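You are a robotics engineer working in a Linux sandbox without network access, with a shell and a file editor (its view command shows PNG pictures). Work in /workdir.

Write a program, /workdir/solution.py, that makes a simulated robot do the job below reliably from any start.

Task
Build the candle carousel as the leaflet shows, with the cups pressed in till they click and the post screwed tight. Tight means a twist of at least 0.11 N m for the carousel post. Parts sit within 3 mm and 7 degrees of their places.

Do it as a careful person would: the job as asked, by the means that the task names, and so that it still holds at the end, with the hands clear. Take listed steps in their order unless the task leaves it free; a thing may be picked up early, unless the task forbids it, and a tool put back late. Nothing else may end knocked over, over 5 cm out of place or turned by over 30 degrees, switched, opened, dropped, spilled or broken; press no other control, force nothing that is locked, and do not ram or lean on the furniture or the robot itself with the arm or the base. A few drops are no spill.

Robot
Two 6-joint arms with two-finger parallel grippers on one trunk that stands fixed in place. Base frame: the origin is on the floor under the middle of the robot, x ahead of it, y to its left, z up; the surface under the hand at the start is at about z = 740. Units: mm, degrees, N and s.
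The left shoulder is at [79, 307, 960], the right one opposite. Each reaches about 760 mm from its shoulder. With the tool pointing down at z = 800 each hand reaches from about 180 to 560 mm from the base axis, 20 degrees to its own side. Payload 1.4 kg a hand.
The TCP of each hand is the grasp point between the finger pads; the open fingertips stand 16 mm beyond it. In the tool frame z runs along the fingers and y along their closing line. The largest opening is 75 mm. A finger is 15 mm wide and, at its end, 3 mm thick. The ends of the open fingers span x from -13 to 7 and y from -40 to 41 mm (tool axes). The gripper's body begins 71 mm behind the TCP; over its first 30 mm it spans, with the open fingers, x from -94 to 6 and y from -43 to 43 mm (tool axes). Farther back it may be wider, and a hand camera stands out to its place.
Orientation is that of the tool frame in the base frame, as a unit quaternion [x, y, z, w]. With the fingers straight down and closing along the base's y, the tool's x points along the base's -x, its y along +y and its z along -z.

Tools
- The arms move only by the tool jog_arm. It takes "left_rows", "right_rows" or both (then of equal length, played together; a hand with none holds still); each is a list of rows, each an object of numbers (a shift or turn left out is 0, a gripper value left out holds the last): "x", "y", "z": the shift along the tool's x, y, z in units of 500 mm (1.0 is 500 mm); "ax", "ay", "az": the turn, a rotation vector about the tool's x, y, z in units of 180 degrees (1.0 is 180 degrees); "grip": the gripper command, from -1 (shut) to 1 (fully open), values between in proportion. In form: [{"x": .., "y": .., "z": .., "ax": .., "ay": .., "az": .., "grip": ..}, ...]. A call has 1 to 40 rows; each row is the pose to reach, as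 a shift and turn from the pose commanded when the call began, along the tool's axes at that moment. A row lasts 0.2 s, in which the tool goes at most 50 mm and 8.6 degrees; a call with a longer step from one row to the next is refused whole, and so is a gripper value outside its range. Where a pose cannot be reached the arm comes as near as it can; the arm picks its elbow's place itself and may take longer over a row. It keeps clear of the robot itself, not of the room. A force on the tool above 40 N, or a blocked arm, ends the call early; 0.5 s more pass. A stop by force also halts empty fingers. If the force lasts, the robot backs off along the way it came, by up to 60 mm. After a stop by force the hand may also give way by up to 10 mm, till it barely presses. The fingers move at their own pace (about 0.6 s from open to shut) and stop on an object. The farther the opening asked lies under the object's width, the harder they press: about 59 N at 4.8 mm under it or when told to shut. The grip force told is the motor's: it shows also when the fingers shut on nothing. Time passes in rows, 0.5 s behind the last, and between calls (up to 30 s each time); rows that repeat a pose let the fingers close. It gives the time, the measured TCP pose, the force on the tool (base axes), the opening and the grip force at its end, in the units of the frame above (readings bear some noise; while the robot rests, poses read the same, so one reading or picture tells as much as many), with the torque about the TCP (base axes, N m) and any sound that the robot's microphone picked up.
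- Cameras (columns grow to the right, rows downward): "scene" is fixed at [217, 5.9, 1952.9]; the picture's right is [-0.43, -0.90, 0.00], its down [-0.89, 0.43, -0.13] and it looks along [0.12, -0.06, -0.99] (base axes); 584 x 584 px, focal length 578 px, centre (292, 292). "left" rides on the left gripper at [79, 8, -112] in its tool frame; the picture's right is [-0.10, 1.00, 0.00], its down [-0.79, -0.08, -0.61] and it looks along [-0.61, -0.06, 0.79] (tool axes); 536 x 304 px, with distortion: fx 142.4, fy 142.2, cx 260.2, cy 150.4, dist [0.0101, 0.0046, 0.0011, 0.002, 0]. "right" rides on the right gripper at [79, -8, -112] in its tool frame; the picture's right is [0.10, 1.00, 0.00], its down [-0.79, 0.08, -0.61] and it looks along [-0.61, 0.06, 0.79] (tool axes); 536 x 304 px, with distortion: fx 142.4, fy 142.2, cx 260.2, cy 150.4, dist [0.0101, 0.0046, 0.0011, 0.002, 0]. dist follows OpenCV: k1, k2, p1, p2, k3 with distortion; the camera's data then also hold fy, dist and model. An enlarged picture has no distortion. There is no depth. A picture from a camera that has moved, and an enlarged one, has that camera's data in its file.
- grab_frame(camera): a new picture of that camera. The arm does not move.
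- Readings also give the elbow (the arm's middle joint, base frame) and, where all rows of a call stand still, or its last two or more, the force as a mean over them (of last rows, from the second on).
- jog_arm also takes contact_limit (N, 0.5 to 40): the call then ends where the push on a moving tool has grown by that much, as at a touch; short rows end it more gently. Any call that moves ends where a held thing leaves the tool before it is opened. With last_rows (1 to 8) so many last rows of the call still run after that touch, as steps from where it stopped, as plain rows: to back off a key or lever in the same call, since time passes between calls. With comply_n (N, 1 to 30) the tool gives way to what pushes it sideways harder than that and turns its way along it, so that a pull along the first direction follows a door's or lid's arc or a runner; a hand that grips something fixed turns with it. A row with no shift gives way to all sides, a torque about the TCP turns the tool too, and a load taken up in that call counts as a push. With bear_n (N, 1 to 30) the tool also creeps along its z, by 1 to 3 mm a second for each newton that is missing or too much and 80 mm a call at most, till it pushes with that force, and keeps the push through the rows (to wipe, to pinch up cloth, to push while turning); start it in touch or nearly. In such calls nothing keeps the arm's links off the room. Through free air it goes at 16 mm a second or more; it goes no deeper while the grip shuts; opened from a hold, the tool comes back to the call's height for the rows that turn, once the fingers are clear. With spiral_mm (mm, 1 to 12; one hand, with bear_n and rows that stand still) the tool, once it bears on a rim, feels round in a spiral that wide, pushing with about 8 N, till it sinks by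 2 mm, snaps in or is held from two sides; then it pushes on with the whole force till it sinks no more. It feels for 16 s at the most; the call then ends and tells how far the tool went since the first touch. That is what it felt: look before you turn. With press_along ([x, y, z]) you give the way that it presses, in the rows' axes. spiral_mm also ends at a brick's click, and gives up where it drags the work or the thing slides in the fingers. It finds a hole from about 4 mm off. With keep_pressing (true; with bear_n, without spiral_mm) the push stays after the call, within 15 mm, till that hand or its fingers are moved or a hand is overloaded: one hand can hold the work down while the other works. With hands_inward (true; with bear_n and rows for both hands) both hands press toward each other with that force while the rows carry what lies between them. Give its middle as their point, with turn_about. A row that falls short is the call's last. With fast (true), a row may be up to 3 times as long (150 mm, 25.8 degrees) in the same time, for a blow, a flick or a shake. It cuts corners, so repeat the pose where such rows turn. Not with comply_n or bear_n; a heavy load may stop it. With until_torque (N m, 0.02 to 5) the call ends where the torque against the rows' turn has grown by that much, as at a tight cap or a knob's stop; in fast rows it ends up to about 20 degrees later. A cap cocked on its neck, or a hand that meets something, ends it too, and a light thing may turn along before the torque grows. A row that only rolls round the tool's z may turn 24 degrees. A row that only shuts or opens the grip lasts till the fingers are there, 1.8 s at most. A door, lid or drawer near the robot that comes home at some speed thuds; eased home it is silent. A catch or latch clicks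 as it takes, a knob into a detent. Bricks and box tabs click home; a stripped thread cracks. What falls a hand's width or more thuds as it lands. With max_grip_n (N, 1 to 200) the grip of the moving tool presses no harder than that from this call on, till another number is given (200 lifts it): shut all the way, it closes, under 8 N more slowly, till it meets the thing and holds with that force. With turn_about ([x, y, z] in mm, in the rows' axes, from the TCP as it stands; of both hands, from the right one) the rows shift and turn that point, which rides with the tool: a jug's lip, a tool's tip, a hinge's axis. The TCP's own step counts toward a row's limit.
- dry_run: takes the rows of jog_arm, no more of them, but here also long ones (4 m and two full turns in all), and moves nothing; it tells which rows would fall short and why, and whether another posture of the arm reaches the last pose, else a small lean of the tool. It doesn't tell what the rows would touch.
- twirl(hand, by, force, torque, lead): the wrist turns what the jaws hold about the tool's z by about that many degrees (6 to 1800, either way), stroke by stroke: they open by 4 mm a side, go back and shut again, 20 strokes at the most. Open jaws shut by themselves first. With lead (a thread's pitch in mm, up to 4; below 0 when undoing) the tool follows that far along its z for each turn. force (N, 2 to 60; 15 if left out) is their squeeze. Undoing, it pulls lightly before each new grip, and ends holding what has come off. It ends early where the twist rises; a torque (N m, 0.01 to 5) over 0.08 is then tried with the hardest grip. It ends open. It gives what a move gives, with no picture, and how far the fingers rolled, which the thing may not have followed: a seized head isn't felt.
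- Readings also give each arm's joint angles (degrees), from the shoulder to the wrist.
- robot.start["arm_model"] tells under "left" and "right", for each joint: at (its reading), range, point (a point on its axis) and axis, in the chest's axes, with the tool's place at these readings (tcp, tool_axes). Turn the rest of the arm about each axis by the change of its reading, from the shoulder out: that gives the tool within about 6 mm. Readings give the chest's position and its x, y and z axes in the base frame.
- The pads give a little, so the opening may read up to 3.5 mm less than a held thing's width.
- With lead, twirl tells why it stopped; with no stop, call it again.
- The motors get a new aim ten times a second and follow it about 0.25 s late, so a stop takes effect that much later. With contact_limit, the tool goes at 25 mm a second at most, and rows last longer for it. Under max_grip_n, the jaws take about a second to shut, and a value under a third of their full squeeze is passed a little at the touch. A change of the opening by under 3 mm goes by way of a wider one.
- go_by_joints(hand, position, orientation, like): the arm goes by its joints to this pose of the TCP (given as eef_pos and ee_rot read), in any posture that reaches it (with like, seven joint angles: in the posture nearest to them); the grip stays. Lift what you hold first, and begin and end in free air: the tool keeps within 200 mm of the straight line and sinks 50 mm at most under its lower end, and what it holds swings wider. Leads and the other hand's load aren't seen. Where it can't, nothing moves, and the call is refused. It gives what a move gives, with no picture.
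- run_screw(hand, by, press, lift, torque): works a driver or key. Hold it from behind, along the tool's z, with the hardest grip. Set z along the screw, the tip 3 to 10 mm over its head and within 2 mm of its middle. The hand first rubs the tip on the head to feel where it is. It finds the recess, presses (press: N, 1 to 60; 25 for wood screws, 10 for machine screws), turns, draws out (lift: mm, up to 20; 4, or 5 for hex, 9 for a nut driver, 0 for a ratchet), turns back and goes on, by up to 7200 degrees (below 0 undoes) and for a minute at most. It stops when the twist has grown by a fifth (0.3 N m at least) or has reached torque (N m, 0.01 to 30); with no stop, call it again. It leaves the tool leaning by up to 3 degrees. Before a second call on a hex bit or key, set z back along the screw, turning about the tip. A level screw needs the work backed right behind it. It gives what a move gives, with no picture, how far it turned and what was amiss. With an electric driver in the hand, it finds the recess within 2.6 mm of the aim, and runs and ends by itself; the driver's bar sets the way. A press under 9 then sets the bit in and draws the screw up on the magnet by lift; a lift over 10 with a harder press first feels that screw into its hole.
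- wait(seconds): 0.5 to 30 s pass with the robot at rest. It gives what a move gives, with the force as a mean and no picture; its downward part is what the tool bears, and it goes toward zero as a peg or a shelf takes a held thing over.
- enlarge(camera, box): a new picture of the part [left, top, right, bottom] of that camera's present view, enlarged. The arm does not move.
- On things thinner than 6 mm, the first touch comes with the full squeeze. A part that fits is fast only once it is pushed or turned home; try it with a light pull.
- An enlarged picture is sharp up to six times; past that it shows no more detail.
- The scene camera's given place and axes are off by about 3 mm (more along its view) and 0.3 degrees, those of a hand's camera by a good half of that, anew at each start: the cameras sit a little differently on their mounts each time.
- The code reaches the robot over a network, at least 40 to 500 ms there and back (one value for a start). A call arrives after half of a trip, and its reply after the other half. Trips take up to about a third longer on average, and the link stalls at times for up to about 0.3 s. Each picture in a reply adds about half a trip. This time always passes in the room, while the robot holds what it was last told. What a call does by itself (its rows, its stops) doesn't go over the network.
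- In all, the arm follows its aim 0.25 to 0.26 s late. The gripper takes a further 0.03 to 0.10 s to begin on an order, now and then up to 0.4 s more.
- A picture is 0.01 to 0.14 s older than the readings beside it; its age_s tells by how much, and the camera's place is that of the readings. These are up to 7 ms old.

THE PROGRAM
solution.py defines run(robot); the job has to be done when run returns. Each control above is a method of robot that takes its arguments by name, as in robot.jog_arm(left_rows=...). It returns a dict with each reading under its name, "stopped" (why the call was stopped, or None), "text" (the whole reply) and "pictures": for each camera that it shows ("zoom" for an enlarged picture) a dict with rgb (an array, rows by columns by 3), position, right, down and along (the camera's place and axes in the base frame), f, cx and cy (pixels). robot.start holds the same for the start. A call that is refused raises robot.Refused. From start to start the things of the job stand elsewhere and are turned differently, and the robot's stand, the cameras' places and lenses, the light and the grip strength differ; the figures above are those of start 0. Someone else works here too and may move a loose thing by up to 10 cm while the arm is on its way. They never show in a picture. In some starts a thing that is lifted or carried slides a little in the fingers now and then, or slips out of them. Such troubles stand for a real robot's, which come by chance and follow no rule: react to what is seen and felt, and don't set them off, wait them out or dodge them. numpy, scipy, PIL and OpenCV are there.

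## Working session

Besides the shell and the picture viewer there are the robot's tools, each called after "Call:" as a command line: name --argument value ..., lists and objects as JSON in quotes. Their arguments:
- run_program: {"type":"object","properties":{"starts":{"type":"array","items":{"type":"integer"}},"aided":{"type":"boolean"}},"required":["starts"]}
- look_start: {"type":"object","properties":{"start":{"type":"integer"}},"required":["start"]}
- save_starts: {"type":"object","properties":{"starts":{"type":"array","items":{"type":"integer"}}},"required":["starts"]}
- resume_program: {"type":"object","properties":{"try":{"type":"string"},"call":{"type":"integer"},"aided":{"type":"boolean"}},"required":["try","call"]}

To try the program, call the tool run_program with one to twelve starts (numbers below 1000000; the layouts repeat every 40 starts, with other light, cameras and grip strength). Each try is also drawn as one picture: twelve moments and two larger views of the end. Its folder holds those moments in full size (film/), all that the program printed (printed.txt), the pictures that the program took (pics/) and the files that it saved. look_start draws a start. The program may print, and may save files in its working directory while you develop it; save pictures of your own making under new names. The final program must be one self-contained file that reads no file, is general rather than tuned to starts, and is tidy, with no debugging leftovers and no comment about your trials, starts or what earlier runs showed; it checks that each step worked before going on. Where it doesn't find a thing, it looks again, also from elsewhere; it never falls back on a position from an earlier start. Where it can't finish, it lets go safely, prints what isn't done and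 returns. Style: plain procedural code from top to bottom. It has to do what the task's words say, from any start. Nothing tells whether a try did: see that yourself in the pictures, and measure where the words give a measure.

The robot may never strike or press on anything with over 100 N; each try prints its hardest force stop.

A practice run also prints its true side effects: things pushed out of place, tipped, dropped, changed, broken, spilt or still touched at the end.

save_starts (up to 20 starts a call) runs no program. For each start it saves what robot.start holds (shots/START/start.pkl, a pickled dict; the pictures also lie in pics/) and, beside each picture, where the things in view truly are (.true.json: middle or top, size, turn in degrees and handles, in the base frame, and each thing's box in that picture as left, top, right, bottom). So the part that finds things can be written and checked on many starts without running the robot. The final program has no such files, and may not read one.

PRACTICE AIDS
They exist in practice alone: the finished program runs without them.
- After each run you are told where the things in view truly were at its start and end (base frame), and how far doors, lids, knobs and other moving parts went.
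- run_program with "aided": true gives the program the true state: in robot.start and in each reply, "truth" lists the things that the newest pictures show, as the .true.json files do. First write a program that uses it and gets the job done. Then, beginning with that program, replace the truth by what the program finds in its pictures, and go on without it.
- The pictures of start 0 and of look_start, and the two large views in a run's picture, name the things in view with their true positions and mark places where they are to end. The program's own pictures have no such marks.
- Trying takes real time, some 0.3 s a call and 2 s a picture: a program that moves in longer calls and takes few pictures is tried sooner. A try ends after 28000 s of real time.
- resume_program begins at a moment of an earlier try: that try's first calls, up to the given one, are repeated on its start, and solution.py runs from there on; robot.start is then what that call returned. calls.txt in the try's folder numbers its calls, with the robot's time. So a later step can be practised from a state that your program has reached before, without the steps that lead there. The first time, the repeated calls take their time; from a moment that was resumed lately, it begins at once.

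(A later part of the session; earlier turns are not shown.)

```bash
cd /workdir && cat src/6_plan.py
```

```text
# ---------------------------------------------------------------- choosing grasps

PAD = np.array([(-6, 0, 16), (4.7, 0, 16), (6.3, 0, 14), (6.3, 0, -12), (-29, 0, -12), (-8, 0, 14)])
FINGER_ROOM = 12.0      # how much wider than the part the fingers open
NUDGE = 45.0            # how far a part that cannot be taken is swept
DRAG = 80.0             # and how far it is dragged
HARD = 90.0             # the cost above which a part is hard to take
REGRASP = 25.0          # the cost of putting a part down to take it another way


def pinches(kind, frame, width, floor, depth=9.5, leans=np.arange(-50, 111, 10)):
    """Grasps (tool pose, width) that close along a frame's y and lean from its -z, the fingertips above a floor."""
    tools = pointing(0, leans.astype(float)) @ shift(1, 0, -depth)
    tools = frame @ shift(z=np.maximum(0, floor - put(tools, PAD)[..., 2].min(1))) @ tools
    balls = np.vstack([finger_balls(width + 2), finger_balls(width + FINGER_ROOM), BODY_BALLS,
                       CAMERA_BALLS + [0, 0, 0, 18]])
    gaps = model_gaps(centres_of(tools, balls), balls[:, 3], [(MODELS[kind], np.eye(4))])
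    return [(tool, width) for tool in tools[gaps > 0.3]]


def rod_pinches(kind, heights, width):
    """From the top end, and across the rod so shallowly that it can be taken lying."""
    grasps = pinches(kind, shift(z=heights[0]), width, -20)
    for height in heights:
        for pitch, leans in ((90, np.arange(0, 61, 15)), (-90, np.arange(-60, 1, 15))):
            grasps += pinches(kind, shift(z=height) @ turn(Y, pitch), width, 1.8 - width / 2, leans=leans)
    return grasps


def vane_pinches():
    """Across the block's ends at the two corners that the blade leaves free, across its sides, and from top to peg."""
    grasps = []
    for flip in turn(Z, np.array([0.0, 180])):
        for corner in (shift(0, -2.5, 15) @ turn(X, 35), shift(0, 2.5, 7) @ turn(X, 215)):
            grasps += pinches("vane", corner @ turn(Z, 90) @ flip, 16, -2.3, 11, np.arange(-50, 86, 7.5))
        grasps += pinches("vane", shift(-1, 0, 10) @ flip, 12, -7, leans=np.arange(-30, 61, 15))
        for rest, _ in RESTING["vane"][:2]:
            middle = put(rest, [(0, 0, 3)])[0]
            grasps += pinches("vane", inv(rest) @ shift(*middle[:2], TABLE + 5) @ flip, 31, -3.5, 12, np.arange(-10, 51, 15))
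    return grasps


RIM = shift(38, 0, -8.5) @ turn(Y, 90) @ turn(Z, np.array([90.0, -90]))      # where a hub on its back is taken
GRASPS = {
    "base": pinches("base", shift(z=8), 7.4, -5.5, leans=np.arange(-30, 51, 10)),
    "post": rod_pinches("post", (146, 90, 35), 20),
    "cup": pinches("cup", shift(z=8), 20.8, -6.5) + pinches("cup", shift(z=12), 20.8, -6.5, leans=np.arange(42, 58, 3))
    + pinches("cup", shift(z=-10) @ turn(X, 180), 15.8, -3.5, 12),
    "candle": rod_pinches("candle", [48], 12.5),
    "hub": pinches("hub", shift(z=15), 22, -12) + pinches("hub", shift(z=22), 22, -6.5, leans=np.arange(-20, 41, 10))
    + [grasp for frame in RIM for grasp in pinches("hub", frame, 17, -6, leans=np.arange(-30, 46, 15))],
    "vane": vane_pinches(),
}
# How high above its goal the hand waits and looks.
HOVER = {"base": 40, "post": 62, "cup": 35, "candle": 45, "hub": 55, "vane": 35}
# The parts in the leaflet's order: how many, what they go on, their seats there, how deep they go in,
# how hard they are pressed, and how near the seat they must then be.
PARTS = {
    "post": dict(count=1, support="base", seats=[shift(z=4.5)], depth=8, push=3, within=2.5),
    "cup": dict(count=4, support="base", seats=CUP_HOLES @ shift(z=6), depth=6, push=14, within=0),
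    "candle": dict(count=4, support="cup", seats=[shift(z=2)], depth=14, push=4, within=5),
    "hub": dict(count=1, support="post", seats=[shift(z=181)], depth=30, push=5, within=5),
    "vane": dict(count=6, support="hub", seats=SOCKETS, depth=12, push=4, within=3),
}
# The ways in which parts are put on the table, and ways from which they topple into the first of these when let go.
PUT_DOWN = {"post": [resting(0), resting(11.5, 90)], "cup": [rest for rest, _ in RESTING["cup"]],
            "candle": [resting(0), resting(6.5, 90)], "hub": [resting(17)],
            "vane": [rest for rest, _ in RESTING["vane"][:3]]}
TOPPLING = {"hub": [resting(41.3, 40)], "vane": [resting(12, 0, -25), resting(16.1, -8, -125), resting(17.1, -8, -131)]}


def lack(value, wanted):
    return np.maximum(wanted - value, 0)


def rate(hand, tools, width, hover, around):
    """The cost of coming down to each of these tool poses; it rises steeply near the limits of what can be done."""
    cost = np.full(len(tools), np.inf)
    balls = hand_balls(hand, width + FINGER_ROOM)
    height = np.min(tools[:, 2, :3] @ balls[:, :3].T - balls[:, 3], 1) + tools[:, 2, 3] - TABLE
    downward = np.flatnonzero((tools[:, Z, Z] < 0.05) & (abs(tools[:, Z, Y]) < 0.85) & (height > -1.5))
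    for some in np.array_split(downward, 1 + len(downward) // 1000):
        joints = joints_for(hand, np.array([raised(tools[some], share * hover) for share in (0, 0.45, 1)]))
        room = joint_room(hand, joints).min(0)
        some, joints, room = some[room > 1], joints[:, room > 1], room[room > 1]
        if len(some):
            gap, height = gaps_at(hand, joints.reshape(-1, 6), balls, around, far=8).reshape(3, -1, 2).min(0).T
            sight = tools[some, :3, :3] @ (state[hand]["mount"][:3, 3] - [0, 0, 10])
            slant = np.degrees(np.arccos(sight[:, 2] / norm(sight, axis=1)))
            comfort = (lack(room, 14) ** 2 / 4 + 3 * lack(gap, 8) + lack(40, slant) ** 2 / 40 + 80 * tools[some, Z, Y] ** 2
                       + (180 - tilt_of(tools[some])) ** 2 / 150 + abs(joints[0, :, 4:] - [90, 0]).sum(1) / 30)
            risk = 20 * (lack(room, 5) + lack(gap, 0.8) + lack(height, -0.3))
            camera = put(raised(tools[some], hover), [state[hand]["mount"][:3, 3]])[:, 0]
            risk += 60 * behind(SHELF["planes"][0], camera, put(tools[some], [(0, 0, 10)])[:, 0], 0.0)
            risk += sum(40 * (norm(joints - posture, axis=2).min(0) < 10) for posture in state[hand]["barred"])
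            cost[some] = np.where(np.minimum(gap, height) > -1.5, comfort + risk, np.inf)
    return cost


def rate_grasps(hand, kind, grasps, poses, around):
    """For each pose of a part and each grasp, the least cost and its tool pose; round parts may be taken from any side."""
    frames, widths = map(np.array, zip(*grasps))
    spins = turn(Z, np.arange(0.0, 1 if kind == "vane" else 360, 15))
    tools = (np.array(poses)[:, None] @ spins)[:, None] @ frames[:, None]
    cost = np.empty(tools.shape[:3])
    for width in set(widths):
        alike = tools[:, widths == width]
        cost[:, widths == width] = rate(hand, alike.reshape(-1, 4, 4), width, HOVER[kind], around).reshape(alike.shape[:3])
    return cost.min(2), np.take_along_axis(tools, cost.argmin(2)[..., None, None, None], 2)[:, :, 0]


def done_of(kind):
    return [thing for thing in all_of(kind) if thing["done"]]


def free_seats(kind):
    """The supports and seat numbers that wait for a part of this kind; vanes go in clockwise, to leave room for the hand."""
    def taken(support, number):
        return any(part["on"] is support and part["seat"] == number for part in done_of(kind))

    seats = [(support, number) for support in done_of(PARTS[kind]["support"]) for number in range(len(PARTS[kind]["seats"]))
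             if not taken(support, number)]
    return [(hub, number) for hub, number in seats if kind == "vane" and taken(hub, (number + 1) % 6)] or seats


def seat_pose(kind, support, number):
    return support["pose"] @ PARTS[kind]["seats"][number]


def rate_seats(hand, part, grasps):
    """To press hard, the soft arm is sent well below the seat, where it must still keep clear of the shelf."""
    kind = part["kind"]
    around = others(part) + [dict(kind="shelf", pose=shift(-5, 0, 40))] * (kind == "cup")
    return rate_grasps(hand, kind, grasps, [seat_pose(kind, *seat) for seat in free_seats(kind)], around)


def rate_finishes(part):
    """For each hand and grasp, the least cost of seating the part, and the turn of the hub that this takes."""
    turns = np.arange(-180.0, 180, 15) if part["kind"] == "vane" and state["hub turns"] < 4 else np.zeros(1)
    support = all_of(PARTS[part["kind"]]["support"])[0]
    pose, costs = support["pose"], []
    for degrees in turns:
        relocate(support, pose @ turn(Z, degrees))
        costs.append([rate_seats(hand, part, GRASPS[part["kind"]])[0].min(0) for hand in HANDS])
    relocate(support, pose)
    costs = np.array(costs) + np.where(turns == 0, 0, 8 + abs(turns) / 30)[:, None, None]
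    return costs.min(0), turns[costs.argmin(0)]


def table_spots(thing, margin):
    """Places this far within the table's edges, and how much room each has all round once the thing is away."""
    spots = np.column_stack(grid(np.arange(220.0, 600, 20), np.arange(-500.0, 501, 20), [TABLE + 10]))
    low, high = state["table seen"]
    spots = spots[np.all((spots[:, :2] > low + margin) & (spots[:, :2] < high - margin), 1)]
    shelf = SHELF, shift(z=TABLE - SHELF["corners"][:, 2].min())
    return spots, model_gaps(spots[..., None], np.zeros(1), placed(apart_from(thing)) + [shelf], 150)


def stretch(hand, points, easy):
    """A rough cost of working at each of these points; up to the easy distance from the shoulder it is nothing."""
    distance = norm((points - arm_root(hand)[:3, 3])[..., :2], axis=-1)
    return (lack(easy, distance) ** 2 + lack(distance, 300) ** 2) / 400


def crowding(spots, point):
    """A rough cost of having the carousel and a loose part this close together."""
    return lack(norm((spots - point)[:, :2], axis=1), 190) ** 2 / 100


def part_gaps(part, poses):
    balls = part_balls(part["kind"], np.eye(4))
    return model_gaps(centres_of(poses, balls), balls[:, 3], placed(others(part)))


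def table_poses(part):
    """Poses for putting a part down at roomy spots handy for one arm or both; also each one's way of lying and gap."""
    kind, model = part["kind"], MODELS[part["kind"]]
    spots, room = table_spots(part, model["radius"] + 20)
    left, right = (stretch(hand, spots, 330) for hand in HANDS)
    common = (norm(spots - middle_of(part), axis=1) / 100 + crowding(spots, all_of("base")[0]["pose"][:3, 3])
              + 3 * lack(room, min(model["radius"], 60) + 30))
    chosen, poses, ways = [], [], []
    for cost in [left, right, left + right] * 2:
        chosen.append(spots[np.argmin(cost + common + 1000 * sum(norm(spots - spot, axis=1) < 100 for spot in chosen))])
    for way, rest in enumerate(PUT_DOWN[kind] + TOPPLING.get(kind, [])):
        upright = kind != "vane" and abs(rest[2, 2]) > 0.99
        for pose in turn(Z, np.arange(0.0, 1 if upright else 360, 20 if kind == "vane" else 45)) @ rest:
            poses += [shift(*(spot - put(pose, [model["middle"]])[0])[:2]) @ pose for spot in chosen]
            ways += [way] * len(chosen)
    return np.array(poses), np.array(ways), part_gaps(part, np.array(poses))


def rate_detours(part, finishes):
    """The cost of going on from each grasp by way of the table, the table poses, and the cost from each of these."""
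    poses, ways, gaps = table_poses(part)
    reach, _ = rate_picks(part, poses)
    detours, toppling = finishes, ways >= len(PUT_DOWN[part["kind"]])
    for _ in range(4):
        onward = (reach + np.minimum(finishes, detours)[:, None]).min((0, 2))
        onward[toppling] = np.resize(onward[ways == 0], toppling.sum()) + 10
        onward[gaps < 8] = np.inf
        detours = REGRASP + (reach + onward[:, None]).min(1)
    return detours, poses[gaps >= 8], onward[gaps >= 8]


def grounded(part):
    """A part's pose, with the small error in height taken out if it lies on the table."""
    gap = corners_of(part)[:, 2].min() - TABLE
    return shift(z=-gap if gap < 4 else 0) @ part["pose"]


def rate_picks(part, poses):
    """For each hand, pose of the part and grasp, the cost of taking it, and the tool pose."""
    kind = part["kind"]
    return map(np.array, zip(*(rate_grasps(hand, kind, GRASPS[kind], poses, others(part)) for hand in HANDS)))


def pick_cost(part, around):
    """The least cost of taking a part as it lies among these things."""
    return min(rate_grasps(hand, part["kind"], GRASPS[part["kind"]], [grounded(part)], around)[0].min() for hand in HANDS)


def hemmed_in():
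    """A vane that could hardly be taken any more once the carousel stands finished, if there is one."""
    finished = dict(kind="carousel", pose=all_of("base")[0]["pose"])
    near = [vane for vane in all_of("vane") if vane["moves"] + vane["failures"] < 2
            and norm((middle_of(vane) - finished["pose"][:3, 3])[:2]) < 300]
    return next((vane for vane in near if pick_cost(vane, others(vane) + [finished]) > HARD), None)


def in_the_way(part):
    """A loose part that is better moved before this one is taken, if there is one."""
    cost = pick_cost(part, others(part))
    near = [thing for thing in others(part) if thing["kind"] in PARTS and not thing["done"]
            and thing["moves"] + thing["failures"] < 2 and norm(middle_of(thing) - middle_of(part)) < 250]
    least = pick_cost(part, others(part, *near)) if cost > HARD else cost
    if not least < cost - 30:
        return None
    for thing in list(near):
        rest = [other for other in near if other is not thing]
        near = rest if pick_cost(part, others(part, *rest)) < least + 10 else near
    return min(near, key=lambda thing: pick_cost(thing, others(thing)))


def plan_pick(part):
    """The hand, grasp and width to take a part with, and how far to turn the hub before that."""
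    grasps, pose = GRASPS[part["kind"]], grounded(part)
    picks, tools = rate_picks(part, [pose])
    picks = picks[:, 0] + dice.uniform(0, min(4 * part["failures"] + part["moves"] ** 2, 20), picks[:, 0].shape)
    finishes, turns = rate_finishes(part) if part["kind"] == state["step"] else np.zeros((2, *picks.shape))
    onward = finishes
    if np.min(picks + finishes) > picks.min() + REGRASP + 15:
        onward = np.minimum(finishes, rate_detours(part, finishes)[0])
    if not np.isfinite(picks + onward).any():
        raise Trouble(f"no way was found to take the {part['kind']} to its place")
    side, k = np.unravel_index(np.argmin(picks + onward), picks.shape)
    degrees = turns[side, k] if onward[side, k] == finishes[side, k] else 0
    log('plan', part["kind"], HANDS[side], k, 'pick %.0f onward %.0f finish %.0f best pick %.0f best finish %.0f' % (picks[side, k], onward[side, k], finishes[side, k], picks.min(), finishes.min()), 'turn', degrees, 'tilts', round(180 - tilt_of(tools[side, 0, k])), round(180 - tilt_of(grasps[k][0])))  # DEV
    return HANDS[side], inv(pose) @ tools[side, 0, k], grasps[k][1], degrees


def sweeps(pushes, way, length):
    """Pushes at a part's end with shut fingers, which swing it and carry it more or less far.

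    Gives the likely motions for each push, and for each way of making one: its number, path, azimuth, lean and cost.
    """
    swing = np.degrees(np.arctan2(NUDGE * np.sin(np.radians(way)), length))
    motions = [shift(share * NUDGE) @ turn(Z, share * swing + askew) for share, askew in ((1, 0), (0.7, -10), (0.7, 10))]
    k, back, azimuth, lean = grid(np.arange(len(way)), np.arange(12, 70, 8), np.arange(-120, 121, 20), np.arange(-45, 46, 15))
    return motions, k, pushes[k] @ shift(np.linspace(-back, NUDGE - 15, 3)), azimuth, lean, back + 25


def drags(pushes, way):
    """The same for pinching a part's end as it comes, and dragging it."""
    motions = [shift(DRAG) @ turn(Z, askew) for askew in (0, -10, 10)]
    k, flip, lean = grid(np.arange(len(way)), (0, 180), np.arange(-60, 61, 10))
    return motions, k, pushes[k] @ shift(np.linspace(0, DRAG, 3))[:, None], (yaw_of(pushes) - way)[k] + flip, lean, 0


def best_nudge(part, pushes, width, motions, k, paths, azimuth, lean, extra):
    """The merit of the best of these sweeps or drags, the cost of it and of then taking the part, and its plan."""
    variants = [pushes @ motion @ inv(pushes) @ grounded(part) for motion in motions]
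    outcomes = variants[0]
    picks = np.mean([np.minimum(next(rate_picks(part, poses)).min((0, 2)), 200) for poses in variants], 0)
    remote = np.min([stretch(hand, outcomes[:, :3, 3], 330) for hand in HANDS], 0) + 3 * lack(outcomes[:, X, 3], 260)
    afterwards = picks + remote / 3 + 10 * lack(part_gaps(part, outcomes), 8) + dice.uniform(0, 10 * part["moves"], len(picks))
    tools = shift(*np.moveaxis(paths[..., :3, 3], -1, 0)) @ pointing(azimuth, lean) @ shift(z=-15)
    tools[..., Z, 3] += 0.1 * abs(lean)
    stages = list(zip(tools, (things, others(part), others(part))))
    costs = np.array([np.mean([rate(hand, stage, width, 35, around) for stage, around in stages], 0) for hand in HANDS])
    total = costs + extra + afterwards[k]
    side, best = np.unravel_index(total.argmin(), total.shape)
    log('nudge', part["kind"], middle_of(part), HANDS[side], 'width %.0f total %.0f' % (width, total.min()), 'cost %.0f' % costs[side, best], 'pick then %.0f' % picks[k[best]], tools[0, best, :2, 3], tools[-1, best, :2, 3], lean[best])  # DEV
    plan = HANDS[side], tools[0, best], tools[-1, best], width, outcomes[k[best]]
    return total.min(), costs[side, best] + picks[k[best]], plan


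def plan_nudge(part):
    """Hand, first and last tool pose, width and likely outcome of shifting a part by one end; None if that is needless."""
    as_it_lies = pick_cost(part, others(part))
    if part["on"] or corners_of(part)[:, 2].min() > TABLE + 6 or as_it_lies < HARD + 40 * (part["moves"] - part["failures"]):
        return None
    middle, sizes, angle = cv2.minAreaRect(corners_of(part)[:, :2].astype(np.float32))
    half = abs(sizes[0] - sizes[1]) / 2 + 1
    end, way = grid((0, 180), np.arange(0.0, 360, 30))
    pushes = shift(*middle, TABLE + 3) @ turn(Z, angle + 90 * (sizes[1] > sizes[0]) + end) @ shift(half) @ turn(Z, way)
    options = [best_nudge(part, pushes, -FINGER_ROOM, *sweeps(pushes, way, 2 * half))]
    if min(sizes) + FINGER_ROOM < FULL_OPENING:
        options.append(best_nudge(part, pushes, min(sizes), *drags(pushes, way)))
    _, cost, plan = min(options, key=lambda option: option[0])
    return plan if cost < as_it_lies else None


def plan_put_down(hand, poses, onward):
    """The cost and pose of the best of the table poses for the part in the hand; it may be let go a little above."""
    arm = state[hand]
    lifts = np.array([0.0, 2, 4, 7, 11])
    costs, tools = rate_grasps(hand, arm["load"]["kind"], [(inv(arm["in hand"]), arm["width"])],
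                               (shift(z=lifts)[:, None] @ poses).reshape(-1, 4, 4), others(arm["load"]))
    costs = costs[:, 0] + (np.minimum(onward, 1000) + lifts[:, None] ** 2).ravel()
    return costs.min(), tools[costs.argmin(), 0] @ arm["in hand"]


def plan_set_aside(hand):
    """A pose on the table for the part in the hand, if possible lying the usual way."""
    poses, ways, gaps = table_poses(state[hand]["load"])
    cost, pose = plan_put_down(hand, poses, 50 * lack(gaps, 8) + 30 * (ways > 0))
    if not np.isfinite(cost):
        raise Trouble(f"no way was found to put the {state[hand]['load']['kind']} anywhere")
    return pose


def plan_delivery(hand):
    """Where to take the part in the hand: its pose there, and the seat, or None if it must go by way of the table."""
    arm = state[hand]
    part = arm["load"]
    if part["kind"] != state["step"] or not free_seats(part["kind"]):
        return plan_set_aside(hand), None
    costs, tools = rate_seats(hand, part, [(inv(arm["in hand"]), arm["width"])])
    costs = costs[:, 0] + dice.uniform(0, min(4 * part["failures"], 20), len(costs)) + 40 * arm["misses"]
    best = costs.argmin()
    log('seat costs', costs.round())  # DEV
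    if costs[best] > 70:
        cost, pose = plan_put_down(hand, *rate_detours(part, rate_finishes(part)[0])[1:])
        log('table cost', cost.round(), pose[:3, 3], yaw_of(pose).round(), tilt_of(pose).round())  # DEV
        if cost + REGRASP + 15 < costs[best]:
            return pose, None
    if not np.isfinite(costs[best]):
        return plan_set_aside(hand), None
    return tools[best, 0] @ arm["in hand"], free_seats(part["kind"])[best]


def plan_stroke(thing, degrees):
    """The hand and the row of grasps round a thing's axis that turn it by this much, or as far as is comfortable."""
    kind = thing["kind"]
    spins = turn(Z, np.arange(0.0, 360, 5) * np.sign(degrees))
    options = [(hand, grasp, width) for hand in HANDS for grasp, width in GRASPS[kind] if tilt_of(grasp) > 125]
    costs = np.array([rate(hand, thing["pose"] @ spins @ grasp, width, HOVER[kind], others(thing))
                      for hand, grasp, width in options])
    choices = []
    for steps in range(min(3, round(abs(degrees) / 5)), round(abs(degrees) / 5) + 1):
        worst = np.max([np.roll(costs, -k, 1) for k in range(steps + 1)], 0)
        choices.append((worst.min() + 12 * abs(degrees) / 5 / steps, steps, *np.unravel_index(worst.argmin(), worst.shape)))
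    cost, steps, option, first = min(choices)
    if not np.isfinite(cost):
        raise Trouble(f"the {kind} cannot be turned where it stands")
    hand, grasp, width = options[option]
    return hand, np.roll(spins, -first, 0)[:steps + 1] @ grasp, width


def plan_carry(base):
    """Hand, grasp, width, hover and goal for taking the carousel to where the arms work better; None if it stands well."""
    spots, room = table_spots(base, 110)
    spots = np.vstack([base["pose"][:3, 3], spots[room >= 110]])
    costs = []
    for kind in PARTS:
        costs += [np.min([stretch(hand, spots, 390) + stretch(hand, middle_of(part), 500) for hand in HANDS], 0)
                  for part in all_of(kind) if not part["done"]]
    costs = np.mean(costs, 0) + norm((spots - spots[0])[:, :2], axis=1) / 100
    for part in things:
        if part["kind"] == "vane" or part["kind"] in PARTS and not part["on"] and middle_of(part)[X] < 230:
            costs += crowding(spots, np.maximum(middle_of(part), [250, -np.inf, 0])) / 2
    kind = "post" if done_of("post") else "base"
    for k in np.argsort(costs)[:10]:
        if costs[k] < costs[0] - 5:
            goal = shift(*(spots[k] - spots[0])[:2]) @ base["pose"]
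            around = others(*done_of("post"))
            rated = [rate_grasps(hand, kind, GRASPS[kind], [base["pose"]], around) for hand in HANDS]
            ends = [rate_grasps(hand, kind, GRASPS[kind], [goal], apart_from(base)) for hand in HANDS]
            total = np.array([start[0][0] + end[0][0] for start, end in zip(rated, ends)])
            if total.min() < 80:
                side, g = np.unravel_index(total.argmin(), total.shape)
                grasp = inv(base["pose"]) @ rated[side][1][0, g]
                return HANDS[side], grasp, GRASPS[kind][g][1], HOVER[kind], ends[side][1][0, g] @ inv(grasp)
    return None
```

```bash
cd /workdir && cat src/7_hands.py
```

```text
# ---------------------------------------------------------------- watching the work

def joint_model(group):
    """The shape of the first of these things together with the others."""
    frame = inv(group[0]["pose"])
    solids = [solid for thing in group for solid in moved(MODELS[thing["kind"]]["solids"], frame @ thing["pose"])]
    return make_model(solids, MODELS[group[0]["kind"]]["holes"], 2.0)


def find(thing, picture, reach=5.0, turns=()):
    """The pose and quality with which a thing shows in a picture, near where it is expected or turned by these angles.

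    Where cups cover some of the base's holes, a turn of the base counts only if the cups bear it out.
    """
    pose, group = thing["pose"], [thing] + [cup for cup in done_of("cup") if cup["on"] is thing]
    level = thing["kind"] not in ("vane", "candle") and tilt_of(pose) < 4 and (thing["done"] or not thing["on"])
    prior = shift(*pose[:3, 3]) @ turn(Z, yaw_of(pose)) if level else pose
    spread = (4, 4, 1, 0.15, 0.15, 2) if level else (4, 4, 1, 1.5, 1.5, 2)
    guesses = [prior] + [prior @ turn(Z, degrees) for degrees in turns]
    for radius in np.arange(6.5, reach, 6.5):
        guesses += list(shift(*ring(radius, count=int(radius)).T) @ prior)
    pose, quality = best_fit(MODELS[thing["kind"]], guesses, picture, spread, 5, others(thing))
    turned = yaw_of(inv(prior) @ pose)
    if len(group) > 1 and abs(turned) > 1:
        pose, _ = best_fit(joint_model(group), [pose, pose @ turn(Z, -turned)], picture, spread, 3, others(*group))
    return pose, quality


def measure(thing, picture, reach=5.0, turns=()):
    """Correct a thing's pose by a picture, and with it that of the carousel if it is built in; tells whether it shows."""
    pose, quality = find(thing, picture, reach, turns)
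    shows = quality > GOOD_FIT - 0.06 * (thing["kind"] == "hub")
    if shows:
        if thing["done"]:
            relocate(root_of(thing), shift(*(pose - thing["pose"])[:3, 3]) @ root_of(thing)["pose"])
        relocate(thing, pose)
    return shows


def sight(hand, thing, reach=5.0, turns=()):
    if state[hand]["load"]:
        relocate(state[hand]["load"], load_pose(hand))
    if not any(measure(thing, snap(hand, corners_of(thing), far + 3), far, turns) for far in (reach, 2 * reach)):
        thing["unsure"] = True
        raise Trouble(f"the {thing['kind']} is not where it was seen")


def load_pose(hand):
    return tool_of(hand) @ state[hand]["in hand"]


def holds(hand):
    return -4.5 < opening_of(hand) - state[hand]["width"] < 2


def sight_load(hand):
    """Find how the part sits between the fingers, where it may have slid or turned; tells whether it shows."""
    arm = state[hand]
    part = arm["load"]
    if not holds(hand):
        raise Trouble(f"the {part['kind']} has slipped from the fingers")
    relocate(part, load_pose(hand))
    picture = snap(hand, corners_of(part), 12)
    pads = picture["tool"] @ shift(z=10)
    results = []
    for slides, pitches in (((0, -5, 5), (0, -10, 10)), ((-9, -3, 3, 9), np.arange(-60, 61, 15))):
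        for x, z, pitch in zip(*grid(slides, slides, pitches)):
            guess = pads @ shift(x, 0, z) @ turn(Y, pitch) @ shift(z=-10) @ arm["in hand"]
            pose, quality = fit(MODELS[part["kind"]], guess, picture, (2, 0.6, 2, 1, 3, 1.5), 3, with_riders(part)[1:], pads)
            results.append((quality - 0.03 * bool(results), pose))
        quality, pose = max(results, key=lambda result: result[0])
        if quality > 0.7:
            break
    if quality > GOOD_FIT:
        arm["in hand"] = inv(picture["tool"]) @ pose
        relocate(part, pose)
    arm["misses"] += quality <= GOOD_FIT
    return quality > GOOD_FIT


def view(thing, distance, again=False):
    """Bring a free hand's camera over a thing; again means from elsewhere than the last times, or with the other hand.

    From straight above, a fallen cup would look the same both ways up, and an upright candle much like an empty hole.
    """
    slant = {"cup": 42 * ("cup" in state["fallen"]), "candle": 25 * (tilt_of(thing["pose"]) < 30)}.get(thing["kind"], 0)
    earlier = thing["views"] = thing["views"][-3:] if again else []
    options = []
    for hand in HANDS:
        postures = [joints for side, joints in earlier if side == hand]
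        cost, joints = viewpoint(hand, middle_of(thing), distance, postures, slant, thing)
        cost += stretch(hand, middle_of(thing), 330) / 4 + 10 * len(postures) + 1000 * bool(state[hand]["load"])
        options.append((cost, hand, joints))
    _, hand, joints = min(options, key=lambda option: option[0])
    earlier.append((hand, go_to(hand, joints)))
    return hand


def match_riders(thing, picture):
    """Turn the base or the hub to where it fits a picture best with what it carries; tells whether it shows."""
    rotor = [rider for hub in all_of("hub") if hub is not thing for rider in with_riders(hub)]
    group = [member for member in with_riders(thing) if not any(member is one for one in rotor)]
    model, turns = joint_model(group), np.arange(0.0, 360, 10)
    fits = [fit(model, thing["pose"] @ turn(Z, degrees), picture, (4, 4, 2, 0.5, 0.5, 5), 6, others(*group))
            for degrees in turns]
    pose, quality = fits[np.argmax([quality for _, quality in fits] + 0.03 * np.cos(np.radians(turns)))]
    log('riders', thing["kind"], 'q %.2f' % quality, 'turn %.0f' % yaw_of(inv(thing["pose"]) @ pose))  # DEV
    if quality > GOOD_FIT:
        relocate(thing, thing["pose"] @ turn(Z, yaw_of(inv(thing["pose"]) @ pose)))
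    return quality > GOOD_FIT


def look_for(thing, reach, again=False):
    """Look at a thing from close by, and search for it this far round where it is thought to be."""
    kind, before = thing["kind"], thing["pose"]
    picture = snap(view(thing, 130 + MODELS[kind]["radius"] + 1.3 * reach, again), corners_of(thing), reach)
    if thing["on"]:
        return (kind != "hub" or match_riders(thing, picture)) and measure(thing, picture, 10)
    yaws = np.array(RESTING[kind][0][1], float)
    ways = [(shift(*-before[:2, 3]) @ before, yaws - yaws[len(yaws) // 2])]
    ways += resting_ways(kind, picture, middle_of(thing), apart_from(thing), reach) if len(with_riders(thing)) == 1 else []
    pose, quality = recognise(kind, picture, middle_of(thing), apart_from(thing), reach, ways)
    laden = kind == "base" and len(done_of("cup")) > 0
    if quality > CLUES[kind][4] - 0.25 * laden:
        relocate(thing, shift(*pose[:3, 3]) @ turn(Z, yaw_of(pose)) if kind == "base" else pose)
        if not laden or match_riders(thing, picture):
            return True
        relocate(thing, before)
    return False


def search(thing):
    """Look for a loose thing that is not where it was seen: round about, then all over the table."""
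    kind, riders = thing["kind"], with_riders(thing)
    if look_for(thing, 130) and look_for(thing, 20):
        return True
    state["fallen"].add(kind)
    if look_for(thing, 130, True) and look_for(thing, 20):
        return True
    pictures = table_pictures(0)
    things[:] = others(*riders)
    try:
        found = find_all({kind: len(all_of(kind)) + 1}, pictures)
        pose = things.pop()["pose"] if found else thing["pose"]
    finally:
        things.extend(riders)
    relocate(thing, pose)
    if found and (look_for(thing, 20) or look_for(thing, 20, True)):
        return True
    state["in vain"].append(middle_of(thing))
    return False


def on_table(part):
    """A part's pose if it had fallen straight down."""
    return shift(z=TABLE - corners_of(part)[:, 2].min()) @ part["pose"]


def come_loose(part):
    """Note that a part is out of its place with all that sat on it, and may lie any way round."""
    for rider in with_riders(part):
        rider.update(on=None, seat=None, done=False, fast=False, unsure=True)
        state["fallen"].add(rider["kind"])


def strayed(part):
    """Whether a part that does not show in its place is found elsewhere; if so, it is noted there."""
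    state["fallen"].add(part["kind"])
    double = add_thing(part["kind"], on_table(part))
    try:
        found = search(double)
    finally:
        things[:] = others(double)
    if found:
        come_loose(part)
        part["pose"] = double["pose"]
    return found


def measure_neighbours(part):
    """From where a part was last looked at, measure the things so close to it that they bear on how it can be taken."""
    hand, balls = part["views"][-1][0], part_balls(part["kind"], part["pose"])
    for thing in others(part, *all_of("leaflet")):
        if not thing["on"] and model_gaps(balls.T[None, :3], balls[:, 3], placed([thing]), 35)[0] < 35:
            measure(thing, snap(hand, corners_of(thing), 18), 15)


def inspect(thing):
    """Find a thing's pose anew, searching for it if it has gone."""
    if not look_for(thing, 20, thing["failures"] > 0):
        if thing["on"]:
            root = root_of(thing)
            if not look_for(root, 20):
                look_for(root, 130, True)
            if not (look_for(thing, 20, True) or look_for(thing, 20, True)):
                strayed(thing)
        elif not (look_for(thing, 20, True) or search(thing)):
            raise Trouble(f"a {thing['kind']} was not found")
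    if thing["kind"] in PARTS and not thing["on"]:
        measure_neighbours(thing)
    thing["unsure"] = False


def check_seat(hand, part):
    """Look whether a part sits in its seat, from where the hand is or else from other places; if not, it is to do again."""
    kind, seen_amiss = part["kind"], 0
    mark = part if kind == "hub" else part["on"]
    for attempt in range(4):
        if attempt:
            hand = view(part, 190, attempt > 1)
        if measure(mark, snap(hand, corners_of(mark), 13), 10):
            if mark is part:
                return
            goal = seat_pose(kind, part["on"], part["seat"])
            relocate(part, goal @ turn(Z, yaw_of(inv(goal) @ part["pose"])) if kind != "vane" else goal @ DROOP)
            pose, quality = find(part, snap(hand, corners_of(part)), 8)
            error = inv(goal) @ pose
            log('sits', kind, 'q %.2f' % quality, error[:3, 3], 'tilt %.1f' % tilt_of(error))  # DEV
            sits = norm(error[:2, 3]) < 5 and abs(error[2, 3]) < PARTS[kind]["within"] and tilt_of(error) < 10
            if quality > GOOD_FIT and sits:
                return
            seen_amiss += quality > 0.8
    if seen_amiss > 1:
        come_loose(part)
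    elif not strayed(part):
        return
    raise Trouble(f"a {kind} does not sit well")


# ---------------------------------------------------------------- taking and placing

def approach(hand, part, grasp, width, hover):
    """Bring the open fingers round a part, correcting by the camera on the way down."""
    set_fingers(hand, width + FINGER_ROOM)
    go_to(hand, joints_for(hand, raised(part["pose"] @ grasp, hover)))
    state[hand].update(width=width, hover=hover, top=tool_of(hand)[2, 3])
    sight(hand, part, 10)
    settle(hand, raised(part["pose"] @ grasp, hover - 4), 3, 25)
    settle(hand, raised(part["pose"] @ grasp, 14), 3)
    if screened(part, put(tool_of(hand), [state[hand]["mount"][:3, 3]]))[0] < 0.7:
        sight(hand, part)
    settle(hand, part["pose"] @ grasp, 1.0)


def rise(hand):
    """Go back up to the height from which the hand came down, or as far as the arm reaches."""
    top, state[hand]["top"] = state[hand]["top"], None
    if top is not None:
        path = line_to(hand, raised(tool_of(hand), max(0.0, top - tool_of(hand)[2, 3])))
        drive(hand, path[joint_room(hand, path) > 0], 12.0)


def clasp(hand, part):
    set_fingers(hand, 0)
    if not holds(hand):
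        raise Trouble(f"the fingers missed the {part['kind']}")


def unclasp(hand):
    relax(hand)
    state[hand]["load"] = None
    set_fingers(hand, state[hand]["width"] + FINGER_ROOM)


def comes_along(hand, rack, slot, aside):
    """Whether the camera shows that a rack has been lifted and taken aside by the slot this far from its middle."""
    picture = snap(hand, put(rack["pose"], slab((slot - 70, slot + 70), (-20, 30), (0, 45))))
    far_end = -np.copysign(RACK_END, slot)
    along, share = grid((0, -5, 5), (0, 0.5, 1))
    swing = np.degrees(share * aside / (slot - far_end))
    guesses = rack["pose"] @ shift(far_end + along) @ turn(Z, swing) @ turn(Y, -1.4 * swing) @ shift(-far_end)
    pose, quality = best_fit(MODELS[rack["kind"]], guesses, picture, (3, 3, 3, 3, 2, 2), 5, others(rack))
    log('rack q %.2f' % quality, (put(inv(rack["pose"]) @ pose, [(slot, 0, 26)]) - [slot, 0, 26])[0].round(1));overlay(picture, [(MODELS[rack["kind"]], pose)], f"{picture.get('id', 0):04d}_0_rack {quality:.2f}")  # DEV
    return quality > 0.3 and put(inv(rack["pose"]) @ pose, [(slot, 0, 26)])[0, Y] > aside / 2


def draw_out(hand, vane, rack):
    """Ease a vane out of its slot with a wobble; drawn straight, it may jam there and take the rack along."""
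    grasp, peg = inv(vane["pose"]) @ tool_of(hand), put(vane["pose"], [(0, 0, -6)])[0]
    slot = RACK_SLOTS[np.argmin(abs(RACK_SLOTS - put(inv(rack["pose"]), [peg])[0, X]))]
    relocate(rack, shift(*peg) @ turn(Z, yaw_of(rack["pose"])) @ shift(-slot, 0, -19.6))
    upright = shift(*peg) @ turn(Z, yaw_of(vane["pose"])) @ turn(Y, 1.5)
    start, phase, aside = upright @ shift(z=6) @ grasp, np.linspace(0, 1, 33)[1:], 13
    move(hand, start, 3.0)
    for wobble in (2.5, 4, 5.5):
        roll, pitch, yaw = wobble * np.sin(2 * np.pi * np.outer((3, 4, 5), phase))
        poses = shift(z=13 * phase) @ upright @ turn(X, roll) @ turn(Y, pitch) @ turn(Z, yaw) @ shift(z=6)
        drive(hand, reachable(hand, joints_for(hand, poses @ grasp)), 6.0)
        move(hand, shift(z=20) @ start, 4.0)
        move(hand, shift(*aside * rack["pose"][:2, Y], 20) @ start, 4.0)
        vane["pose"] = tool_of(hand) @ inv(grasp)
        if not comes_along(hand, rack, slot, aside):
            return
        move(hand, shift(z=20) @ start, 4.0)
        move(hand, start, 3.0)
    vane.update(pose=tool_of(hand) @ inv(grasp), unsure=True)
    raise Trouble("a vane sticks in its rack")


def pick(hand, part, grasp, width, hover):
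    approach(hand, part, grasp, width, hover)
    clasp(hand, part)
    for rack in all_of("vane rack") if part["kind"] == "vane" and tilt_of(part["pose"]) < 12 else ():
        if np.all(abs(put(inv(rack["pose"]), [part["pose"][:3, 3]])[0] - [0, 0, 26]) < [RACK_END, 20, 8]):
            draw_out(hand, part, rack)
    part.update(on=None, seat=None)
    state[hand].update({"load": part, "in hand": inv(grasp), "misses": 0})
    state.update({"hub turns": 0, "clicked": False})
    rise(hand)
    sight_load(hand)


def bring_over(hand, goal):
    arm = state[hand]
    go_to(hand, joints_for(hand, raised(goal @ inv(arm["in hand"]), arm["hover"])))
    arm["top"] = tool_of(hand)[2, 3]


def set_down(hand, goal):
    """Put the part in the hand on the table, by feel if it does not show."""
    arm = state[hand]
    part = arm["load"]
    bring_over(hand, goal)
    sight_load(hand)
    settle(hand, raised(goal @ inv(arm["in hand"]), 8), 2.5, 12 + 5 * arm["misses"])
    move(hand, goal @ inv(arm["in hand"]), 3.0, 1.5)
    relocate(part, shift(*(load_pose(hand) - goal)[:2, 3]) @ goal)
    part["moves"] += 1
    unclasp(hand)
    rise(hand)


def nudge(part, hand, start, end, width, outcome):
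    """Shift a part that cannot be taken as it lies along the table, with the fingers shut behind it or on it."""
    part["moves"] += 1
    set_fingers(hand, width + FINGER_ROOM, 10)
    go_to(hand, joints_for(hand, raised(start, 35)))
    planned = middle_of(part)
    measure(part, snap(hand, corners_of(part), 13), 10)
    error = shift(*middle_of(part) - planned)
    state[hand].update(width=width, top=tool_of(hand)[2, 3])
    part["unsure"] = True
    settle(hand, error @ start, 2.0)
    set_fingers(hand, 0, 10)
    move(hand, error @ end, 6.0)
    relocate(part, outcome)
    set_fingers(hand, width + FINGER_ROOM, 10)
    move(hand, error @ shift(*(start - end)[:3, 3] / 10) @ end)
    rise(hand)


def peek(hand, post):
    """The hub in the hand hides the post, so swing the arm aside for a look, ending with its play on the way back."""
    arm = state[hand]
    move(hand, shift(z=arm["top"] - tool_of(hand)[2, 3]) @ tool_of(hand))
    joints = joints_of(hand)
    swings = np.outer([-1, 1], np.eye(6)[0]) * np.degrees(80 / norm((post["pose"] - arm_root(hand))[:2, 3]))
    swings = np.vstack([swings, joints_for(hand, shift(*ring(80, count=12).T) @ tool_of(hand)) - joints])
    swings = swings[joint_room(hand, joints + 1.3 * swings) > 0]
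    gaps = gaps_at(hand, joints + 1.3 * swings, carried_by(hand), others(arm["load"]))[:, 0]
    ahead, beside, _ = put(inv(tool_at(hand, joints + swings)), [middle_of(post)])[:, 0].T
    hidden = lack(np.maximum(ahead, abs(beside)), 70) - ahead / 20
    swing = swings[np.argmin(hidden + 20 * lack(gaps, 15) + norm(swings[:, 1:], axis=1) / 3)]
    drive(hand, [joints + 1.3 * swing, joints + swing], 20.0)
    try:
        sight(hand, post["on"], 10)
        sight(hand, post)
    finally:
        drive(hand, [joints], 20.0)


def line_up(hand, support, seat, height, within, reach=5.0):
    """Hold the part this high above its seat, correcting by what the camera shows of its support."""
    for attempt in range(4):
        if support["kind"] != "post":
            sight(hand, support, reach)
        elif not attempt:
            peek(hand, support)
        goal = support["pose"] @ shift(z=height) @ seat
        error = as_step(inv(goal) @ load_pose(hand))
        if norm(error[:2]) < within and abs(error[2]) < 3 and norm(error[3:]) < 2:
            return
        settle(hand, goal @ inv(state[hand]["in hand"]), 9, 9)


def height_over(hand, support, seat, force):
    """How far the pressed part is above its seat; for the post, which must not be let go too early, the camera tells."""
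    pose, quality = find(support, snap(hand, corners_of(support))) if support["kind"] == "base" else (None, 0)
    log('height by readings %.1f' % ((load_pose(hand) - support["pose"] @ seat)[2, 3] + ARM_FLEX * force))  # DEV
    if quality > GOOD_FIT:
        return (load_pose(hand) - pose @ seat)[2, 3]
    return (load_pose(hand) - support["pose"] @ seat)[2, 3] + ARM_FLEX * force


def push_home(hand, part, support, seat):
    """Lower the part into its seat and press it; tells whether it went in, as a cup shows by its click.

    The soft arm gives way sideways when it is sent deeper than it can go, so it is aimed anew at the height reached.
    """
    kind = part["kind"]
    goal = support["pose"] @ seat @ inv(state[hand]["in hand"])
    move(hand, goal, 3.0, 0.0)
    for force in PARTS[kind]["push"] * np.array([1, 1.4, 1.8]):
        gap = (tool_of(hand) - goal)[2, 3]
        if gap > 2.5:
            move(hand, shift(z=gap - 1) @ goal, 3.0, 0.0)
        drive(hand, [], 3.0, force)
        part["fast"] = kind == "cup" and state["clicked"]
        height = np.nan if kind == "cup" else height_over(hand, support, seat, force)
        log('pushed', kind, force, 'gap %.1f height %.1f' % (gap, height), 'clicks', state["clicked"], state["reading"][hand + "_contact_force"])  # DEV
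        if part["fast"] or -8 < height < PARTS[kind]["within"]:
            return True
    return False


def insert(hand, goal, support, number):
    """Put the part in the hand into a seat; if it catches on the rim, lift it and try again a little aside."""
    arm = state[hand]
    part = arm["load"]
    kind, seat = part["kind"], inv(support["pose"]) @ goal
    low = PARTS[kind]["depth"] + 7
    bring_over(hand, goal)
    sight_load(hand)
    line_up(hand, support, seat, arm["hover"] - 4, 2.5, 10)
    for aside in shift(*np.vstack([np.zeros((2, 3)), ring(2.0, count=4)]).T):
        settle(hand, support["pose"] @ shift(z=low) @ seat @ inv(arm["in hand"]), 9, 9)
        if not sight_load(hand):
            raise Trouble(f"the {kind} does not show between the fingers")
        line_up(hand, support, aside @ seat, low, 0.8)
        if push_home(hand, part, support, aside @ seat):
            unclasp(hand)
            relocate(part, support["pose"] @ seat)
            part.update(on=support, seat=number, done=kind != "post")
            rise(hand)
            return
        relax(hand)
    arm["misses"] += 1
    support["unsure"] = True
    raise Trouble(f"the {kind} does not go into its seat")


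def stroke(hand, thing, grasps, force, **options):
    """Take hold of a thing, turn it along a row of grasps and let go.

    Tells whether the twist rose and stopped the turn, and how far the hand hung back as it set off, before that is felt.
    """
    clasp(hand, thing)
    tools = thing["pose"] @ grasps
    path = reachable(hand, joints_for(hand, shift(*(tool_of(hand) - tools[0])[:3, 3]) @ tools))
    drive(hand, path[1:3], 4.0, force)
    lag = as_step(tool_of(hand) @ inv(tool_at(hand, path[:3][-1])))[5]
    stopped = follow(hand, path[3:], 4.0, force, **options)
    unclasp(hand)
    if stopped and "torque" not in stopped:
        raise Trouble(f"the {hand} arm was stopped: {stopped}")
    return bool(stopped), lag


def screw(post):
    """Turn the post home stroke by stroke, pressing so that the base stays put, till the twist rises twice running."""
    base = post["on"]
    hand, grasps, width = plan_stroke(post, -200)
    log('strokes', hand, len(grasps), tilt_of(grasps[0]))  # DEV
    approach(hand, post, grasps[0], width, HOVER["post"])
    tight = 0
    for _ in range(3 + 450 // len(grasps)):
        yaw = yaw_of(base["pose"])
        stopped, lag = stroke(hand, post, grasps, 14.0, until_torque=0.18)
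        sight(hand, base, 8, np.arange(-45.0, 45, 7.5))
        slip = wrap(yaw_of(base["pose"]) - yaw)
        tight = tight + 1 if stopped or abs(slip) > 10 else tight + 0.5 if lag > 1.8 else 0
        post["pose"] = post["pose"] @ turn(Z, -slip)
        sight(hand, post)
        height = (post["pose"] - base["pose"])[2, 3]
        log('stroke', 'stopped' * bool(stopped), 'lag %.1f slip %.1f' % (lag, slip), 'height %.1f' % height)  # DEV
        if tight >= 2 and height < 2:
            post.update(pose=base["pose"].copy(), done=True, fast=True)
            rise(hand)
            return
        path = reachable(hand, joints_for(hand, post["pose"] @ grasps))
        drive(hand, path[np.argmin(norm(path - joints_of(hand), axis=1))::-1], 20.0)
        sight(hand, post)
        settle(hand, post["pose"] @ grasps[0], 1.5)
    raise Trouble("the post does not get tight")


def turn_hub(hub, degrees):
    state["hub turns"] += 1
    hand, grasps, width = plan_stroke(hub, degrees)
    approach(hand, hub, grasps[0], width, HOVER["hub"])
    hub["unsure"] = True
    stroke(hand, hub, grasps, 0.0)
    relocate(hub, hub["pose"] @ grasps[-1] @ inv(grasps[0]))
    hub["unsure"] = False
    rise(hand)
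    sight(hand, hub, 5, (-8, 8))
```

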